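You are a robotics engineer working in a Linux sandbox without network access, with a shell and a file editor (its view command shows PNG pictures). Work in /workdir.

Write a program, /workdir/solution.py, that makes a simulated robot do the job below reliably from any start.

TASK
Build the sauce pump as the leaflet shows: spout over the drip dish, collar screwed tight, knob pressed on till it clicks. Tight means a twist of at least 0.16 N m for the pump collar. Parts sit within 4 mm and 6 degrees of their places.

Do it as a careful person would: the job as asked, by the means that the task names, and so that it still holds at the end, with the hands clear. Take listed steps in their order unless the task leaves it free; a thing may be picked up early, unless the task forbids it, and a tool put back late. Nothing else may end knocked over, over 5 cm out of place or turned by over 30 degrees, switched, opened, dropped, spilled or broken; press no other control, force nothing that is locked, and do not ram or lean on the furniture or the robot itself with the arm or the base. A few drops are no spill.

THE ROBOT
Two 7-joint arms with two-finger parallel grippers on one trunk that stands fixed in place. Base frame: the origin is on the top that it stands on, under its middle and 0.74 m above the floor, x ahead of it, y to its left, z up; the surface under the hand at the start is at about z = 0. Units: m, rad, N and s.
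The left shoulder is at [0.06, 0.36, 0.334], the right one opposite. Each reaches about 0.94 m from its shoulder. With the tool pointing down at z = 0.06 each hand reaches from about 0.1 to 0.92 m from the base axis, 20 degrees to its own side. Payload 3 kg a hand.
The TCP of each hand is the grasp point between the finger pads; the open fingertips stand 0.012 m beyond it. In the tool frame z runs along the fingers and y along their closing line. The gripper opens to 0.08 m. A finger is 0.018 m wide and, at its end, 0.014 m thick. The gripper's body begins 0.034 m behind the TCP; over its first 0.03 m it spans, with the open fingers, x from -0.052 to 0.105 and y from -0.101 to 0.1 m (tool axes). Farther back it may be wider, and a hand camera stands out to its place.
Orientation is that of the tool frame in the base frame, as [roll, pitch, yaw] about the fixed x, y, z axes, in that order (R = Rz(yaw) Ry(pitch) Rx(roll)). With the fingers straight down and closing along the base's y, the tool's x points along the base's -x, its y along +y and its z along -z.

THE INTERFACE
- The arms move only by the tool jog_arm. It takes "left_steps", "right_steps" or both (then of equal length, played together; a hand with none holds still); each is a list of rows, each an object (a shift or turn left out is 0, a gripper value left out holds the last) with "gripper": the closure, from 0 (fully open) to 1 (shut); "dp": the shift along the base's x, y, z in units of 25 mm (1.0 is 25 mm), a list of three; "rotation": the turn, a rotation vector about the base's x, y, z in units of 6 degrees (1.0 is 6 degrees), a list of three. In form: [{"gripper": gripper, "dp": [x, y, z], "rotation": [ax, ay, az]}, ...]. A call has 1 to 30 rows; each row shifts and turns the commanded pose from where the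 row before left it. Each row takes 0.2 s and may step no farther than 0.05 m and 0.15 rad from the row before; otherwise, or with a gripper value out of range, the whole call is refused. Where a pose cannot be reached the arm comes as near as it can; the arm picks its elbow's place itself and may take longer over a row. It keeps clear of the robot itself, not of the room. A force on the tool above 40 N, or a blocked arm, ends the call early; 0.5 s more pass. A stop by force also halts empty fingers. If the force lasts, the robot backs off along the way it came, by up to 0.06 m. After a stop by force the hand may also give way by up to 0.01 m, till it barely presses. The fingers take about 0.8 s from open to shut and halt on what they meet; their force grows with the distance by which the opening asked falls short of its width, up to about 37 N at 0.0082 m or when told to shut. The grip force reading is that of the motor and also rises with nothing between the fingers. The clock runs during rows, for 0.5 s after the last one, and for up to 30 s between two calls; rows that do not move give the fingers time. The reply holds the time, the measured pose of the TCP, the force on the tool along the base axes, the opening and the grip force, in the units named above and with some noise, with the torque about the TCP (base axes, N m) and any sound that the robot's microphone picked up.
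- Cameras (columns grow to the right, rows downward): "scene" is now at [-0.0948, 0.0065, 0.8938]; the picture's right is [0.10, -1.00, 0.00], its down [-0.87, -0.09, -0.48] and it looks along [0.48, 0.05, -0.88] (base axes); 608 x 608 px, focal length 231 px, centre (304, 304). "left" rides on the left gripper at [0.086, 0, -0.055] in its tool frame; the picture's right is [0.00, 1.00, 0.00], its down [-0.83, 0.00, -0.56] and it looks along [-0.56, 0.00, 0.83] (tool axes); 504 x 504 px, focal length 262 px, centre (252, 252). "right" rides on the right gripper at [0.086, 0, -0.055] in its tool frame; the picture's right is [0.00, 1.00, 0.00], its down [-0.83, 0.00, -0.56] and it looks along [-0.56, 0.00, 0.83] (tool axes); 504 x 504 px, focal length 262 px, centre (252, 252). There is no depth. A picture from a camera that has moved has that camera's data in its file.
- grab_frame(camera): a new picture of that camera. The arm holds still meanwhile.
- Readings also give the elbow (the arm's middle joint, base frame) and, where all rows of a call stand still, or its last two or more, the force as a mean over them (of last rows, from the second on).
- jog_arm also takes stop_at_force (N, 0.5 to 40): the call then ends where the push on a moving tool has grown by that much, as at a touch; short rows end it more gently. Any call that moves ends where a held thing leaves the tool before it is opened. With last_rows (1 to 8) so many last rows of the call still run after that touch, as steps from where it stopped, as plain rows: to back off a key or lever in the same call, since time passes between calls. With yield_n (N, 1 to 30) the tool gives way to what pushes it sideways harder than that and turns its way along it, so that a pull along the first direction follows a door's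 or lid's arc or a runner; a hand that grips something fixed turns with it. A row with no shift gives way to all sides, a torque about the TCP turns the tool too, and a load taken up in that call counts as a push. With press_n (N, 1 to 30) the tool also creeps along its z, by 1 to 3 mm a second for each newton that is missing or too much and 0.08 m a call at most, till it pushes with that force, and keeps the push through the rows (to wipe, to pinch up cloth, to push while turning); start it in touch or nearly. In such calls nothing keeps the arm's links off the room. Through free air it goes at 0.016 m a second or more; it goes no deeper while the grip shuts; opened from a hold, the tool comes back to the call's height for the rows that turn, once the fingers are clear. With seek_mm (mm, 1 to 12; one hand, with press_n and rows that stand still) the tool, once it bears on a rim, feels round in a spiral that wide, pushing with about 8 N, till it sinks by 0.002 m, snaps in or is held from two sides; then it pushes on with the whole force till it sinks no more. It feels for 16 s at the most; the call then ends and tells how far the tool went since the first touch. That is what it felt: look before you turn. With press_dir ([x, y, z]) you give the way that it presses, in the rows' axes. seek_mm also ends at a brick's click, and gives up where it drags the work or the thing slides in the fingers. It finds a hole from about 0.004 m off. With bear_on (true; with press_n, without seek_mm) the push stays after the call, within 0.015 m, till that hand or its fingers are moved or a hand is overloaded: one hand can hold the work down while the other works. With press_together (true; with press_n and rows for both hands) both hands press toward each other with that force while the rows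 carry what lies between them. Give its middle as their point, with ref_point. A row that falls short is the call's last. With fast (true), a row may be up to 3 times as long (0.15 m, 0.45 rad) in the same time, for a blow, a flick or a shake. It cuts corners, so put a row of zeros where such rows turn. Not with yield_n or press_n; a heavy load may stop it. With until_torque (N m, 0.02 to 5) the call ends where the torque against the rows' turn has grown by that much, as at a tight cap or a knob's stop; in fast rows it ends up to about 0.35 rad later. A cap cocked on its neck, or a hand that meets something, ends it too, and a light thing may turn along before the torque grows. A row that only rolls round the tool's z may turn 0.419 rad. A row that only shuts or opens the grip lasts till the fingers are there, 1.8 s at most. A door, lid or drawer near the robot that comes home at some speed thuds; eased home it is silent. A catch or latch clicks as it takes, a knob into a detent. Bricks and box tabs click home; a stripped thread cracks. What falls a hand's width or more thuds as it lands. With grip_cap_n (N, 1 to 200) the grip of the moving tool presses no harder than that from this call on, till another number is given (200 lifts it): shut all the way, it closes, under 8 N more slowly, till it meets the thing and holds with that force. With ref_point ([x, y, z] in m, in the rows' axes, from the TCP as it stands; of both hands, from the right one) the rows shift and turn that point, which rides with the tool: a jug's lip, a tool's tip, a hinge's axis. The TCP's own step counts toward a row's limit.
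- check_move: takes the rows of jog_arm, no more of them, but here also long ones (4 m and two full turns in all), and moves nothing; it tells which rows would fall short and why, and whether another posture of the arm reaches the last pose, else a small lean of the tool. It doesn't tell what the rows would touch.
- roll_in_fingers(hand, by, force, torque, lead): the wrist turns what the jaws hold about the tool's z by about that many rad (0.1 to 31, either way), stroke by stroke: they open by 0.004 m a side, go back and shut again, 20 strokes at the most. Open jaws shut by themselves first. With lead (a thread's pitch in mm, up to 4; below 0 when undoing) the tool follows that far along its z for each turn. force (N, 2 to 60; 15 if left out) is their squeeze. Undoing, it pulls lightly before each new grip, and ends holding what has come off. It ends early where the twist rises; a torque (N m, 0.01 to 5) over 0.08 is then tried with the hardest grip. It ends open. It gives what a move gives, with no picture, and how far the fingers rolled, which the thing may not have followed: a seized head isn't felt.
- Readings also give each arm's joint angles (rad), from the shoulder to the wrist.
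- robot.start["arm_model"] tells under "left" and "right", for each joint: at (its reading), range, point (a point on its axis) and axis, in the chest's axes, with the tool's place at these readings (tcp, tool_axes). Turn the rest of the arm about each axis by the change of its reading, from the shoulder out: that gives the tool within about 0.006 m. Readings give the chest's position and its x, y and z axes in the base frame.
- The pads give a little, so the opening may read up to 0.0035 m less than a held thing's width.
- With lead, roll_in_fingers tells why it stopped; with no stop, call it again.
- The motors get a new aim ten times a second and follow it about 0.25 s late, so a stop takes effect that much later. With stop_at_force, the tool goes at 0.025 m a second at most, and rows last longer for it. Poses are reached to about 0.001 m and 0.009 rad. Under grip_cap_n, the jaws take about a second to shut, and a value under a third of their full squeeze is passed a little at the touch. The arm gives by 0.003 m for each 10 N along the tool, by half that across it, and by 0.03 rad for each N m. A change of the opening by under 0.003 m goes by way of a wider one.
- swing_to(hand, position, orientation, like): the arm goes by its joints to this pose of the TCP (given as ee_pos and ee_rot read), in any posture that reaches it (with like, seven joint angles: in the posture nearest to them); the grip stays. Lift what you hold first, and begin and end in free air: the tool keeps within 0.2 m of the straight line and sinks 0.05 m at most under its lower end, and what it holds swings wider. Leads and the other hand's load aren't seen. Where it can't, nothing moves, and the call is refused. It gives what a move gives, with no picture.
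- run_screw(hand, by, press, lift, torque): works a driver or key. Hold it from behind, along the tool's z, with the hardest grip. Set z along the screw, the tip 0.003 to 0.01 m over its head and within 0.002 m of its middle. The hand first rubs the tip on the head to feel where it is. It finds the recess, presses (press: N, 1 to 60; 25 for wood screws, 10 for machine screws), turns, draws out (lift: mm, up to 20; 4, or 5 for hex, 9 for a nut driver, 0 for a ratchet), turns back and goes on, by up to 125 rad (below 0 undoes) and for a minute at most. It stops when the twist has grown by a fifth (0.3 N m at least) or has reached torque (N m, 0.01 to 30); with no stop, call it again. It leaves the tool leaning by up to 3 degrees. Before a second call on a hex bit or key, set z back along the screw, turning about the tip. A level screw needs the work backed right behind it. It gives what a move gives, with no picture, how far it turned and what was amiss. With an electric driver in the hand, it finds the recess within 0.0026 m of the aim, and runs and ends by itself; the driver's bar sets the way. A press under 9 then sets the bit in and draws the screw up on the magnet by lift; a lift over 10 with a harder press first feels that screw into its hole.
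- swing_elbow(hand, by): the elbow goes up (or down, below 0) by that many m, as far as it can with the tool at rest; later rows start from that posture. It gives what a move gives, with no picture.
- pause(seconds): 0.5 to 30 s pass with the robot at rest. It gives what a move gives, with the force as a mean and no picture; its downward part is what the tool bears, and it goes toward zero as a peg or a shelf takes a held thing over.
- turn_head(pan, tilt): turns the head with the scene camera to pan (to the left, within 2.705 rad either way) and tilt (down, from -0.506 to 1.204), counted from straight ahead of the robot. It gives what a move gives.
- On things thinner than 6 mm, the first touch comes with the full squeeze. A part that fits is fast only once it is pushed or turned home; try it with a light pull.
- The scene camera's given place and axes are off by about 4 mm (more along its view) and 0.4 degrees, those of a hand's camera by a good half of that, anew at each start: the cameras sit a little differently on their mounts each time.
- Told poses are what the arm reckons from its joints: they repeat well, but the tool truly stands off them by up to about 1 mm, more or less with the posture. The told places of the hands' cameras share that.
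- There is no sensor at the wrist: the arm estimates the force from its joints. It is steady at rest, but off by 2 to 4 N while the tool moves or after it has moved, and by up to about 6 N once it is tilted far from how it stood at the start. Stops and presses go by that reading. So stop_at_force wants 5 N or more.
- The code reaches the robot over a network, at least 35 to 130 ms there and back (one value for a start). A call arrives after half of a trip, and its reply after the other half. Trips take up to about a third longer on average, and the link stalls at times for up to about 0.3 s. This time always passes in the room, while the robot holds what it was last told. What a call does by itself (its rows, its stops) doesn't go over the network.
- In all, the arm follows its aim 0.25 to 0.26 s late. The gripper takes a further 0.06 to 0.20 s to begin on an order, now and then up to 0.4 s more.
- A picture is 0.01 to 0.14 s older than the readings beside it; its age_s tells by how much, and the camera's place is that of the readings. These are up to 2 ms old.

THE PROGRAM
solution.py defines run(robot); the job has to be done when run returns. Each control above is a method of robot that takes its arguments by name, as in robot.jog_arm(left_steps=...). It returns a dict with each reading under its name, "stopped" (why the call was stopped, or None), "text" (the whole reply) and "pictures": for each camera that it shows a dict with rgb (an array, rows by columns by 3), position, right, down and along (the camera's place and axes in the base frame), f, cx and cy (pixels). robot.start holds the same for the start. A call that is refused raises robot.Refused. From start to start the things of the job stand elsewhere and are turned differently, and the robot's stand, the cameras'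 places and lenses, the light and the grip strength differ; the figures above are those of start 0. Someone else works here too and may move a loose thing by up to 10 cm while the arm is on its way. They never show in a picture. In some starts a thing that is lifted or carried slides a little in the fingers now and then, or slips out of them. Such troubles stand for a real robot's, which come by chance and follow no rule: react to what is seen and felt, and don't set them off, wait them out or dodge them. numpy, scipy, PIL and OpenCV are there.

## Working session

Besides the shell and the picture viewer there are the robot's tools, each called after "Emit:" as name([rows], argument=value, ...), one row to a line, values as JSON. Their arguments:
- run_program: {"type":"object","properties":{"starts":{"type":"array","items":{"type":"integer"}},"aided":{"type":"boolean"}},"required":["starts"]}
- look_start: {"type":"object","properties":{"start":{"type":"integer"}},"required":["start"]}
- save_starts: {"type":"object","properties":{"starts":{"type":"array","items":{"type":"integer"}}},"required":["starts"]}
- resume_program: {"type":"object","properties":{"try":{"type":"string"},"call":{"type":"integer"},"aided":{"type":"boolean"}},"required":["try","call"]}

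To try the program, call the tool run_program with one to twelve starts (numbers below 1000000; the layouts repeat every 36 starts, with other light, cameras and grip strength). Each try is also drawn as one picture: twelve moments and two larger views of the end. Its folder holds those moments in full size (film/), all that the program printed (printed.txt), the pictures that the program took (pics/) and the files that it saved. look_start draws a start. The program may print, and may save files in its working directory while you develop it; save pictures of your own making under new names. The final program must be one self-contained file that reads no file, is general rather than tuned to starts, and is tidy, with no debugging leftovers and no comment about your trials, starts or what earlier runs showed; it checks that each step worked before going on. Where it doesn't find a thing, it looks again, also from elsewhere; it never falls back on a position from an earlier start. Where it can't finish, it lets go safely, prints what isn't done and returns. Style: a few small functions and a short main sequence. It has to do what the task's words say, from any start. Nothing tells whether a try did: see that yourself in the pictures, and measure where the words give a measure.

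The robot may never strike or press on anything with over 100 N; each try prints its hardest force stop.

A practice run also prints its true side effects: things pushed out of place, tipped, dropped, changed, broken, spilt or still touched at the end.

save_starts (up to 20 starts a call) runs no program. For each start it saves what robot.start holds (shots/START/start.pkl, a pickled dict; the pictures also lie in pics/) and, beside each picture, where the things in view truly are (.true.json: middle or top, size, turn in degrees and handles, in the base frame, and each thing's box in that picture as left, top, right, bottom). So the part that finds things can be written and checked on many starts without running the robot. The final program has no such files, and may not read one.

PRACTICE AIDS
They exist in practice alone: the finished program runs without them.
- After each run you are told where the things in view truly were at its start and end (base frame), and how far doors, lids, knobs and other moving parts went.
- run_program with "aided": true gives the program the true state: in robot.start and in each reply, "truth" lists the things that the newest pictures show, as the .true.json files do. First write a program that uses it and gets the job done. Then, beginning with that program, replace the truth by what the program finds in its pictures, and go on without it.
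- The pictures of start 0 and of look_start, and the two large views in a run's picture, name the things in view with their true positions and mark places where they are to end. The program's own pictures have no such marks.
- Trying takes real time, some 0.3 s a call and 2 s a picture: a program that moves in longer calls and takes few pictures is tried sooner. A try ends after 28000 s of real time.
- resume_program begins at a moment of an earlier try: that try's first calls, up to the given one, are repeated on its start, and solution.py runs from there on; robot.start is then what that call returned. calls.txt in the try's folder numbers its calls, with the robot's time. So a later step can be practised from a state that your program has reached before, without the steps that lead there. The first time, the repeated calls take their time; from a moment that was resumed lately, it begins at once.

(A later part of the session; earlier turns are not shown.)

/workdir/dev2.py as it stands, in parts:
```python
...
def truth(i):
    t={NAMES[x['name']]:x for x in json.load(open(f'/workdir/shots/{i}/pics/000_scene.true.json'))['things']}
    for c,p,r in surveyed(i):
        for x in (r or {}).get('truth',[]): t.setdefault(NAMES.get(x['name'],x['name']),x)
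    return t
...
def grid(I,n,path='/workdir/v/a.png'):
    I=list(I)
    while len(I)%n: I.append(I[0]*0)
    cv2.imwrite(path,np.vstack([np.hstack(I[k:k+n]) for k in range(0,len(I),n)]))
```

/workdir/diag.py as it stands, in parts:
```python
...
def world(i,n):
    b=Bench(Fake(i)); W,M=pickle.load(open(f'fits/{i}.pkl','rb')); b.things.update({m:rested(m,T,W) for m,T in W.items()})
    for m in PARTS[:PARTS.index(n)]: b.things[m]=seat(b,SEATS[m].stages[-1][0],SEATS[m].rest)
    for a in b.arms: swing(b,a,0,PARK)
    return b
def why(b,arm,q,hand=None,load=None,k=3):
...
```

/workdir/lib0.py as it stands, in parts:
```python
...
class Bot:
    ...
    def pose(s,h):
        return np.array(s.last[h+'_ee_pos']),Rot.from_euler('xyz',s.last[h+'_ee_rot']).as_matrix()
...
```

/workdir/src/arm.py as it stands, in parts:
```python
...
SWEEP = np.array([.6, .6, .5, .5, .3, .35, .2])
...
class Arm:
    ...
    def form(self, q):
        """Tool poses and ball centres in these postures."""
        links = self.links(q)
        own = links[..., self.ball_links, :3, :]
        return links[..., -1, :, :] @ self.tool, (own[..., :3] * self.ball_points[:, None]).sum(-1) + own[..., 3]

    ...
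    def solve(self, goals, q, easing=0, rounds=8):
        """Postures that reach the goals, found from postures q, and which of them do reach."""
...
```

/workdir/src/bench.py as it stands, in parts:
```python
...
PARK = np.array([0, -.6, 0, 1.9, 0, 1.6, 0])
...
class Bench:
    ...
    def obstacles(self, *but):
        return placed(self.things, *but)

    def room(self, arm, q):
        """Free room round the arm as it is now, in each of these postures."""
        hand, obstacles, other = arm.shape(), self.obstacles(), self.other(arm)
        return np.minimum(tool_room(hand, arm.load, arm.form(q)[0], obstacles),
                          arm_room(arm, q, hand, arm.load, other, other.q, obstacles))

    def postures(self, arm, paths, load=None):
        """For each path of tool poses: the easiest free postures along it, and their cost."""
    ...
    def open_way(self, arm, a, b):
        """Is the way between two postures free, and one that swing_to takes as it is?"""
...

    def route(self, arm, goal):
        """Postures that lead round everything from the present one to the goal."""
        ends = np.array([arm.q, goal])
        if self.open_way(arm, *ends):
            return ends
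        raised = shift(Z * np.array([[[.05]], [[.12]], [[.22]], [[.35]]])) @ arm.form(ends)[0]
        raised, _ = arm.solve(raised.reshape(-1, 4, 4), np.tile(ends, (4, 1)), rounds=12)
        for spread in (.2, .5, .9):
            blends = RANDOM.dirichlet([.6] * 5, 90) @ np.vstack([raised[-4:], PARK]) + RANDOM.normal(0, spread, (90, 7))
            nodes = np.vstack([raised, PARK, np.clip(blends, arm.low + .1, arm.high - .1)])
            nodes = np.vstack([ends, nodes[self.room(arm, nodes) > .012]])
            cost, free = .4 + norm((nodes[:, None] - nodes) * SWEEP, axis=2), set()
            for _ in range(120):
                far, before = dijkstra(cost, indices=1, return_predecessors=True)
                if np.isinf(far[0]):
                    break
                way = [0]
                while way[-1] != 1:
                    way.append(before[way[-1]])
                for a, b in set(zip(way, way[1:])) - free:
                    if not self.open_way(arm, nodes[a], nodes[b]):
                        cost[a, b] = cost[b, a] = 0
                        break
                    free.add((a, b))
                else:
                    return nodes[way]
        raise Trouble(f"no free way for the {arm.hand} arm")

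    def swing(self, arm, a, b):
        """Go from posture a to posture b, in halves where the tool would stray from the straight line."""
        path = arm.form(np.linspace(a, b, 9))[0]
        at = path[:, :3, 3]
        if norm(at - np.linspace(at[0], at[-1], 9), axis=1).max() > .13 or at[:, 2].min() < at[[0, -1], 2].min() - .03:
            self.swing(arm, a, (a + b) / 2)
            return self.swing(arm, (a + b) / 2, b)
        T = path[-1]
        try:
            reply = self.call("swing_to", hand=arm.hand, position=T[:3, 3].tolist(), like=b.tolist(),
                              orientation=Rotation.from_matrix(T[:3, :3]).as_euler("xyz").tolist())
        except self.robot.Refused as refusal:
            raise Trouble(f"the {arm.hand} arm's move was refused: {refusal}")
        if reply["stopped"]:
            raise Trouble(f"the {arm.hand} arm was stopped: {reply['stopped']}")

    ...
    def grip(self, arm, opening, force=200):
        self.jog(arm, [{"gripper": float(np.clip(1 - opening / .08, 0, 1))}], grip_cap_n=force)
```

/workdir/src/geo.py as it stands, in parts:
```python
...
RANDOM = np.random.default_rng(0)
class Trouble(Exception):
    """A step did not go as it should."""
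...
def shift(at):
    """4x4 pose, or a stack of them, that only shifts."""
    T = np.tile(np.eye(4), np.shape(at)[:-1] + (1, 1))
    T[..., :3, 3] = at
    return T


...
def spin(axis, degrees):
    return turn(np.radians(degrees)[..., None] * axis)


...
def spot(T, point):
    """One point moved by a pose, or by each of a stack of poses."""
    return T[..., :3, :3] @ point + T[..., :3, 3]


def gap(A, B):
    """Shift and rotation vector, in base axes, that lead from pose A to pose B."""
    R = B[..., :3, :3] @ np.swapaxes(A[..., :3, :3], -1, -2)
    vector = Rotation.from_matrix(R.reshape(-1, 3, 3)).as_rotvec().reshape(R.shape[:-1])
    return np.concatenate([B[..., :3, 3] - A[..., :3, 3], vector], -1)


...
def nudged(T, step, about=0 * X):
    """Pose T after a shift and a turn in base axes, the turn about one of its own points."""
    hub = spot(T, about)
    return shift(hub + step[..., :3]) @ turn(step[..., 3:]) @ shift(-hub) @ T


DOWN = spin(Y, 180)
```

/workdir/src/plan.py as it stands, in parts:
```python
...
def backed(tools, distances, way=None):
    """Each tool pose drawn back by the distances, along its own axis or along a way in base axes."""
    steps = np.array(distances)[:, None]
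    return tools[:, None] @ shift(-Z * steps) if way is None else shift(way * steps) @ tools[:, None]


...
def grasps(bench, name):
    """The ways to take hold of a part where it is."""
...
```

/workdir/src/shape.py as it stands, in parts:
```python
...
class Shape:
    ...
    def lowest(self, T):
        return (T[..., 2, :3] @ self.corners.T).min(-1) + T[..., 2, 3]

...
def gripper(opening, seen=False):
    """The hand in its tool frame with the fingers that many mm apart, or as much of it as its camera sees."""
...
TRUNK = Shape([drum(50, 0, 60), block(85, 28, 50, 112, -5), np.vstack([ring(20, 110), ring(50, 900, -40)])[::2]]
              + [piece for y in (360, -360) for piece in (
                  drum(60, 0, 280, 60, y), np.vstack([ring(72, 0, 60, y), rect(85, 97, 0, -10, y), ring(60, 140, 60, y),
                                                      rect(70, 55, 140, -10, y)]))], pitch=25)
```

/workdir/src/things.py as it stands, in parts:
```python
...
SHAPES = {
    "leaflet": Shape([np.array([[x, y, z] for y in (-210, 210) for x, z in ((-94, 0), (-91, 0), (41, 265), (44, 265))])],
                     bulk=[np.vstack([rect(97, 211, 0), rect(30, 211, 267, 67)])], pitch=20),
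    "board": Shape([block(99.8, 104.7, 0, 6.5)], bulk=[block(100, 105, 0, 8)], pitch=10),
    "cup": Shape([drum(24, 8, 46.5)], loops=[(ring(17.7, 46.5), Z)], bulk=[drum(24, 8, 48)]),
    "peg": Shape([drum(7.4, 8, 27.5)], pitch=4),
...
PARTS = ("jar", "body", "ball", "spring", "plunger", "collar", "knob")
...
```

```bash
cd /workdir && python3 - <<'E'
s=open('src/bench.py').read()
a=s.index('    def route('); b=s.index('    def swing(')
s=s[:a]+'''    def waypoints(self, arm, ends, spread):
        """Free postures round the two ends of a move, and between them and the parked one."""
        q = np.repeat(ends, 70, 0)
        steps = RANDOM.normal([.4, 0, .8, 0, 0, 0], [.5, .5, .4, 1, 1, 2], (140, 6)) * RANDOM.uniform(.02, .25, (140, 1))
        near, _ = arm.solve(nudged(arm.form(q)[0], steps), q + RANDOM.normal(0, spread / 3, q.shape), rounds=10)
        far = RANDOM.dirichlet([.6] * 3, 70) @ np.vstack([ends, PARK]) + RANDOM.normal(0, spread, (70, 7))
        nodes = np.clip(np.vstack([near, far, PARK]), arm.low + .1, arm.high - .1)
        return nodes[self.room(arm, nodes) > .012]

    def route(self, arm, goal):
        """Postures that lead round everything from the present one to the goal."""
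        ends = np.array([arm.q, goal])
        if self.open_way(arm, *ends):
            return ends
        for spread in (.2, .4, .7, 1):
            nodes = np.vstack([ends, self.waypoints(arm, ends, spread)])
            cost = .08 + norm((nodes[:, None] - nodes) * SWEEP, axis=2) ** 2
            free = lru_cache(None)(lambda a, b: self.open_way(arm, nodes[a], nodes[b]))
            for _ in range(250):
                far, before = dijkstra(cost, indices=1, return_predecessors=True)
                way = [0]
                while way[-1] > 1 or len(way) == 1:
                    way.append(before[way[-1]])
                if way[-1] < 0:
                    break
                shut = next((pair for pair in zip(way, way[1:]) if not free(*pair)), None)
                if not shut:
                    short = [0]
                    while short[-1] != 1:
                        short.append(next(k for k in way[::-1] if free(short[-1], k)))
                    return nodes[short]
                cost[shut] = cost[shut[::-1]] = 0
        raise Trouble(f"no free way for the {arm.hand} arm")

'''+s[b:]
open('src/bench.py','w').write(s)
E
cat > t5.py <<'E'
exec(open('diag.py').read())
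for a in sys.argv[1:]:
    i,n=a.split(':'); b=world(int(i),n); P=b.things[n]; G=sorted(grasps(b,n),key=lambda g:g.cost); print('==',a,P[:3,3],P[:3,2],'grasps',len(G),truth(int(i)).get(n,{}).get('centre'))
    c=spot(P,SHAPES[n].middle); print('   near',[(m,round(SHAPES[n].room(P[None],SHAPES[m],T)[0]*1000)) for m,T in b.things.items() if m!=n and SHAPES[n].room(P[None],SHAPES[m],T)[0]<.029],round(SHAPES[n].lowest(P),4))
    if not G: continue
    tools=np.array([g.tool for g in G]); paths=np.concatenate([backed(tools,[0,.035,.07]),backed(tools,[.03,.06],Z)],1)
    for arm in b.arms:
        tr,C=b.postures(arm,paths); print('  ',arm.hand,'feasible',np.isfinite(C).sum())
        for k in (list(np.flatnonzero(np.isfinite(C))[:3]) or range(0,len(G),len(G)//3+1)): print('     ',G[k].tool[:3,2].round(2),G[k].tool[:3,0].round(2),G[k].grip.pose[:3,2].round(2),C[k].round(1),tr[k,0].round(1),(norm(gap(arm.form(tr[k])[0],paths[k]),axis=1)).round(3),why(b,arm,tr[k,0],gripper(60),k=2))
E
python3 t5.py 4:ball 5:ball 26:ball 29:ball 30:ball 2:knob 9:knob 17:body 29:body 24:plunger 30:jar
```

```text
== 4:ball [ 0.4538  0.0408 -0.0001] [0. 0. 1.] grasps 0 [0.451, 0.04, 0.008]
   near [('stand', 23)] 0.0
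== 5:ball [ 0.1688  0.0378 -0.0001] [0. 0. 1.] grasps 30 [0.169, 0.037, 0.008]
   near [('stand', 25)] 0.0
   left feasible 0
      [ 0.25 -0.06 -0.97] [ 0.94 -0.21  0.26] [ 0.26  0.   -0.97] inf [ 2.2  0.6 -1.   2.8 -1.1 -0.2 -0.9] [0. 0. 0. 0. 0.] hand-trunk[0] -5 ball-trunk[2] 1
      [ 0.18  0.19 -0.97] [-0.66 -0.71 -0.26] [-0.26 -0.   -0.97] inf [ 0.5  0.4  0.6  2.7 -1.1  0.5 -3.2] [0. 0. 0. 0. 0.] hand-stand[0] -2 hand-trunk[0] 1
      [ 0.68  0.21 -0.71] [0.68 0.21 0.71] [ 0.71 -0.   -0.71] inf [ 1.   0.4  0.5  2.6 -1.3  1.  -0.1] [0. 0. 0. 0. 0.] ball-trunk[10] -67 hand-trunk[0] -27
   right feasible 0
      [ 0.25 -0.06 -0.97] [ 0.94 -0.21  0.26] [ 0.26  0.   -0.97] inf [ 1.1  0.4  0.2  2.5 -1.1  0.4 -0.6] [0. 0. 0. 0. 0.] hand-trunk[0] -5 hand-floor[0] 2
      [ 0.18  0.19 -0.97] [-0.66 -0.71 -0.26] [-0.26 -0.   -0.97] inf [ 1.6  0.5 -0.1  2.7  0.4 -0.3  0.2] [0. 0. 0. 0. 0.] ball-trunk[8] -32 hand-stand[0] -2
      [ 0.68  0.21 -0.71] [0.68 0.21 0.71] [ 0.71 -0.   -0.71] inf [ 1.1  0.5  0.4  2.6 -1.8  0.9 -0.3] [0. 0. 0. 0. 0.] ball-trunk[10] -67 hand-trunk[0] -27
== 26:ball [ 0.3411  0.0865 -0.0001] [0. 0. 1.] grasps 0 [0.341, 0.087, 0.008]
   near [('stand', 24)] -0.0
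== 29:ball [ 0.3652  0.1381 -0.0001] [0. 0. 1.] grasps 0 [0.365, 0.139, 0.008]
   near [] -0.0
== 30:ball [ 0.4573 -0.0015 -0.0001] [0. 0. 1.] grasps 0 [0.457, -0.004, 0.008]
   near [('stand', 20)] 0.0
== 2:knob [ 0.4966 -0.22    0.029 ] [ 0.0026  0.0037 -1.    ] grasps 33 [0.496, -0.22, 0.015]
   near [] 0.0
   left feasible 24
      [ 0.  0. -1.] [-0.77 -0.64 -0.  ] [0. 0. 1.] 0.8 [ 1.1  1.  -0.2  1.4  0.3  0.8  1.5] [0. 0. 0. 0. 0.] hand-floor[0] 3 hand-leaflet[0] 7
      [ 0.  0. -1.] [0.99 0.17 0.  ] [ 0. -0.  1.] 0.6 [ 0.8  1.   0.1  1.4 -0.2  0.8 -2. ] [0. 0. 0. 0. 0.] hand-floor[0] 3 hand-leaflet[0] 5
      [ 0.03  0.26 -0.96] [0.09 0.96 0.26] [-0.26  0.    0.97] 0.6 [ 0.9  1.1  0.1  1.1 -0.2  1.2 -0.6] [0. 0. 0. 0. 0.] hand-floor[0] 3 hand-knob[0] 11
   right feasible 30
      [ 0.  0. -1.] [-0.77 -0.64 -0.  ] [0. 0. 1.] 0.6 [ 0.2  0.5  0.1  2.5 -0.2  0.2 -0.2] [0. 0. 0. 0. 0.] hand-floor[0] 3 hand-leaflet[0] 7
      [ 0.  0. -1.] [0.99 0.17 0.  ] [ 0. -0.  1.] 0.8 [ 0.1  0.5  0.1  2.5 -0.3  0.2 -2.8] [0. 0. 0. 0. 0.] hand-floor[0] 3 hand-leaflet[0] 5
      [ 0.03  0.26 -0.96] [0.09 0.96 0.26] [-0.26  0.    0.97] 0.6 [0.2 0.5 0.2 2.5 0.9 0.2 1.1] [0. 0. 0. 0. 0.] hand-floor[0] 3 hand-knob[0] 11
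== 9:knob [ 0.3935 -0.4499  0.029 ] [ 0.0121  0.0009 -0.9999] grasps 14 [0.393, -0.451, 0.015]
   near [('press', 0)] 0.0
   left feasible 3
      [ 0.24 -0.67 -0.7 ] [ 0.22 -0.67  0.71] [-0.71  0.    0.71] 3.0 [ 1.   1.5  0.2  0.8 -0.5  0.1 -2.9] [0. 0. 0. 0. 0.] hand-floor[0] 3 ball-peg[12] 4
      [ 0.29 -0.41 -0.86] [ 0.48 -0.72  0.51] [-0.5  -0.    0.87] 1.7 [ 1.2  1.5  0.   0.5 -0.3  0.6 -2.8] [0. 0. 0. 0. 0.] hand-press[0] 3 hand-floor[0] 6
      [ 0.18 -0.47 -0.86] [ 0.28 -0.82  0.5 ] [-0.5   0.    0.87] 2.1 [ 1.1  1.5  0.2  0.6 -0.3  0.5 -3.1] [0. 0. 0. 0. 0.] hand-floor[0] 2 hand-press[0] 2
   right feasible 13
      [ 0.01  0.   -1.  ] [ 0.07 -1.   -0.  ] [-0. -0.  1.] 1.4 [-0.2  0.3  0.   2.8  0.4 -0.  -2.2] [0. 0. 0. 0. 0.] hand-floor[0] 3 hand-knob[0] 11
      [ 0.01  0.   -1.  ] [-0.07  1.    0.  ] [0. 0. 1.] 1.3 [-0.2  0.3  0.   2.8  0.3 -0.   1. ] [0. 0. 0. 0. 0.] hand-floor[0] 3 hand-knob[0] 11
      [ 0.06 -0.7  -0.71] [ 0.04 -0.71  0.71] [-0.71  0.    0.71] 0.9 [ 0.1  0.4 -0.1  2.7 -1.5  0.7 -0.1] [0. 0. 0. 0. 0.] hand-floor[0] 3 hand-board[0] 6
== 17:body [0.1451 0.1352 0.0164] [-0.0406  0.9863  0.1601] grasps 29 [0.163, 0.205, 0.03]
   near [('second board', -1), ('cup', 15)] 0.0
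   left feasible 0
      [ 0.03 -0.77 -0.63] [ 0.03 -0.63  0.77] [-0.5  -0.   -0.87] inf [-2.4 -1.3 -2.2  3.  -2.3  2.3 -0.3] [0.836 0.842 0.848 0.837 0.838] hand-trunk[0] -22 ball-trunk[7] -18
      [ 0.24 -0.35 -0.91] [-0.09 -0.94  0.34] [-0.87  0.   -0.5 ] inf [-1.8  0.4 -2.8  3.  -2.3  1.  -3.3] [2.531 2.53  2.529 2.529 2.526] hand-trunk[0] -27 ball-trunk[8] 5
      [-0.21 -0.37 -0.91] [-0.17  0.93 -0.34] [ 0.87 -0.   -0.5 ] inf [ 2.8 -1.7  1.3  3.   1.2  1.8  1.4] [0.601 0.592 0.585 0.595 0.589] ball-self[1] -32 hand-balls[0] -4
   right feasible 0
      [ 0.03 -0.77 -0.63] [ 0.03 -0.63  0.77] [-0.5  -0.   -0.87] inf [ 1.5  1.5 -0.   0.4 -0.1  2.1 -0.1] [0.02  0.05  0.084 0.034 0.061] ball-trunk[8] -115 hand-trunk[0] -68
      [ 0.24 -0.35 -0.91] [-0.09 -0.94  0.34] [-0.87  0.   -0.5 ] inf [ 1.4  0.9  0.2  1.5 -0.4  1.2  0.2] [0. 0. 0. 0. 0.] ball-trunk[10] -83 hand-trunk[0] -59
      [-0.21 -0.37 -0.91] [-0.17  0.93 -0.34] [ 0.87 -0.   -0.5 ] inf [ 0.9  1.1  0.7  1.4 -0.5  1.3 -3.2] [0. 0. 0. 0. 0.] ball-oball[13] -48 hand-trunk[0] -43
== 29:body [0.2911 0.3053 0.0247] [-0.0409 -0.9974  0.0588] grasps 0 [0.267, 0.237, 0.028]
   near [('second board', 0), ('stand', -2), ('jar', 28), ('cup', 18)] 0.0001
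== 24:plunger [ 0.3717 -0.3391  0.018 ] [-0.0055 -0.9906 -0.1364] grasps 0 [0.371, -0.391, 0.01]
   near [('board', 12), ('press', 6)] 0.0
== 30:jar [0.2656 0.43   0.0269] [0.0687 0.9948 0.0748] grasps 2 [0.271, 0.486, 0.031]
   near [('body', 18)] 0.0
   left feasible 0
      [-0.06 -0.82 -0.56] [-0.03 -0.56  0.83] [-0.5   0.   -0.87] inf [-0.8  0.5 -0.   2.4  0.6  1.2  0.2] [0. 0. 0. 0. 0.] ball-bounds[15] -65 hand-bounds[0] -3
      [-0.06 -0.82 -0.56] [-0.03 -0.56  0.83] [-0.5   0.   -0.87] inf [-1.   0.4 -0.1  2.6  0.4  1.1  0. ] [0. 0. 0. 0. 0.] ball-bounds[15] -73 hand-bounds[0] -11
   right feasible 0
      [-0.06 -0.82 -0.56] [-0.03 -0.56  0.83] [-0.5   0.   -0.87] inf [ 1.4  1.4 -0.2  0.4  0.   2.  -0.3] [0.39  0.411 0.433 0.39  0.392] ball-oball[11] -42 ball-trunk[8] -22
      [-0.06 -0.82 -0.56] [-0.03 -0.56  0.83] [-0.5   0.   -0.87] inf [ 1.4  1.4 -0.1  0.5  0.   1.9 -0.1] [0.419 0.436 0.455 0.418 0.42 ] ball-oball[11] -91 ball-trunk[8] -79
```

```bash
cd /workdir && rm -f v/a.png && cat >> diag.py <<'E'
def topmap(b,extra=[],c=(.33,0),s=640,w=.9):
    im=np.full((s,s,3),235,np.uint8); px=lambda p:np.int32(np.stack([s/2-(p[:,1]-c[1])*s/w,s/2-(p[:,0]-c[0])*s/w],1))
    items=[(SHAPES[n],T,n) for n,T in b.things.items()]+[(TRUNK,np.eye(4),'')]
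    for sh,T,n in sorted(items,key=lambda x:carry(x[1],x[0].corners)[:,2].max()*(x[2] not in PARTS)+(x[2] in PARTS)):
        for p in sorted((carry(T,p) for p in sh.pieces),key=lambda p:p[:,2].max()):
            g=int(220-min(p[:,2].max(),.2)*700); col=(g,g,255) if n in PARTS else (g,g,g)
            cv2.fillConvexPoly(im,cv2.convexHull(px(p)),col); cv2.polylines(im,[cv2.convexHull(px(p))],True,(60,60,60))
    for sh,T in extra:
        for p in sh.pieces: cv2.polylines(im,[cv2.convexHull(px(carry(T,p)))],True,(0,140,0))
    return im
E
cat > t6.py <<'E'
exec(open('diag.py').read())
I=[]
for a in sys.argv[1:]:
    i,n=a.split(':'); b=world(int(i),n); P=b.things[n]; c=spot(P,SHAPES[n].middle); print(a,'in stand',spot(inv(b.things['stand']),c),'in leaflet',spot(inv(b.things['leaflet']),c)); ex=[]
    if n=='ball':
        phi,th=(x.ravel() for x in np.meshgrid(np.arange(0,360,4),np.arange(-56,57,3)))
        T=shift(c)@spin(Z,phi)@spin(Y,th)@DOWN; h=gripper(24); T=shift(Z*(.012-(gripper(24).pieces and 0))+0*X)@T
        fing=np.array([[x,0,12] for x in(-9,9)])/1000; T=shift(Z*(.0015-carry(T,fing)[...,2].min(1))[:,None])@T
        obs=b.obstacles(n)+[(TRUNK,np.eye(4))]
        R=np.array([h.room(T,*o) for o in obs]+[np.where(h.lowest(T)<.001,-1,1)]); r=R.min(0); nm=[m for m in b.things if m!=n]+['trunk','floor']
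        for k in np.argsort(-r)[:4]: print('   ',phi[k],th[k],round(r[k]*1000,1),[(nm[j],round(R[j,k]*1000)) for j in np.argsort(R[:,k])[:3]])
        print('    n>2mm',(r>.002).sum()); ex=[(h,T[r.argmax()])]
    im=topmap(b,ex,c=c[:2],s=480,w=.6); cv2.putText(im,a,(5,20),0,.7,(0,0,0),2); I.append(im)
grid(I,4)
E
python3 t6.py 4:ball 5:ball 26:ball 29:ball 30:ball 17:body 29:body 24:plunger 30:jar 9:knob 2:knob 28:spring
```

```text
4:ball in stand [-0.1021  0.02    0.0079] in leaflet [-0.1403 -0.038   0.0079]
    24 1 -7.0 [('stand', -7), ('body', -4), ('jar', -4)]
    24 4 -7.6 [('stand', -8), ('leaflet', -3), ('body', -2)]
    20 -2 -7.9 [('stand', -8), ('jar', -6), ('body', -6)]
    28 4 -8.7 [('stand', -9), ('leaflet', -6), ('body', -3)]
    n>2mm 0
5:ball in stand [-0.1037 -0.0598  0.0079] in leaflet [-0.3841 -0.0362  0.0079]
    172 4 5.9 [('body', 6), ('stand', 6), ('jar', 8)]
    352 -14 5.6 [('trunk', 6), ('body', 8), ('stand', 8)]
    352 -11 5.1 [('body', 5), ('trunk', 6), ('jar', 8)]
    172 7 5.0 [('trunk', 5), ('stand', 6), ('jar', 11)]
    n>2mm 24
26:ball in stand [-0.1028 -0.0436  0.0079] in leaflet [-0.1716  0.0213  0.0079]
    344 16 6.0 [('stand', 6), ('leaflet', 9), ('body', 9)]
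    344 13 4.3 [('body', 4), ('jar', 6), ('stand', 6)]
    348 13 3.9 [('stand', 4), ('jar', 8), ('body', 9)]
    340 16 3.8 [('stand', 4), ('leaflet', 5), ('body', 5)]
    n>2mm 8
29:ball in stand [-0.1138 -0.0284  0.0079] in leaflet [-0.1351  0.1049  0.0079]
    344 4 -3.4 [('stand', -3), ('leaflet', -3), ('body', -1)]
    344 1 -3.7 [('body', -4), ('jar', -4), ('stand', -3)]
    340 1 -3.8 [('body', -4), ('jar', -4), ('leaflet', 0)]
    336 1 -3.9 [('body', -4), ('jar', -4), ('leaflet', -3)]
    n>2mm 0
30:ball in stand [-0.0989  0.0839  0.0079] in leaflet [-0.1469 -0.0422  0.0079]
    356 7 14.3 [('body', 14), ('jar', 15), ('stand', 15)]
    356 10 13.6 [('leaflet', 14), ('stand', 16), ('body', 19)]
    0 10 12.3 [('leaflet', 12), ('body', 17), ('stand', 17)]
    0 7 11.0 [('body', 11), ('jar', 13), ('leaflet', 16)]
    n>2mm 21
17:body in stand [-0.1235  0.1099  0.029 ] in leaflet [-0.3959  0.0853  0.029 ]
29:body in stand [-0.0164 -0.1268  0.0282] in leaflet [-0.2285  0.2072  0.0282]
24:plunger in stand [-0.1978  0.3502  0.0109] in leaflet [-0.2112 -0.3034  0.0109]
30:jar in stand [ 0.0317 -0.423   0.0312] in leaflet [-0.3645  0.4339  0.0312]
9:knob in stand [-0.0413  0.4115  0.0145] in leaflet [-0.2009 -0.3408  0.0145]
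2:knob in stand [-0.1092  0.3012  0.0145] in leaflet [-0.0872 -0.2675  0.0145]
28:spring in stand [-0.028  -0.3785  0.0088] in leaflet [-0.358  -0.3887  0.0088]
```

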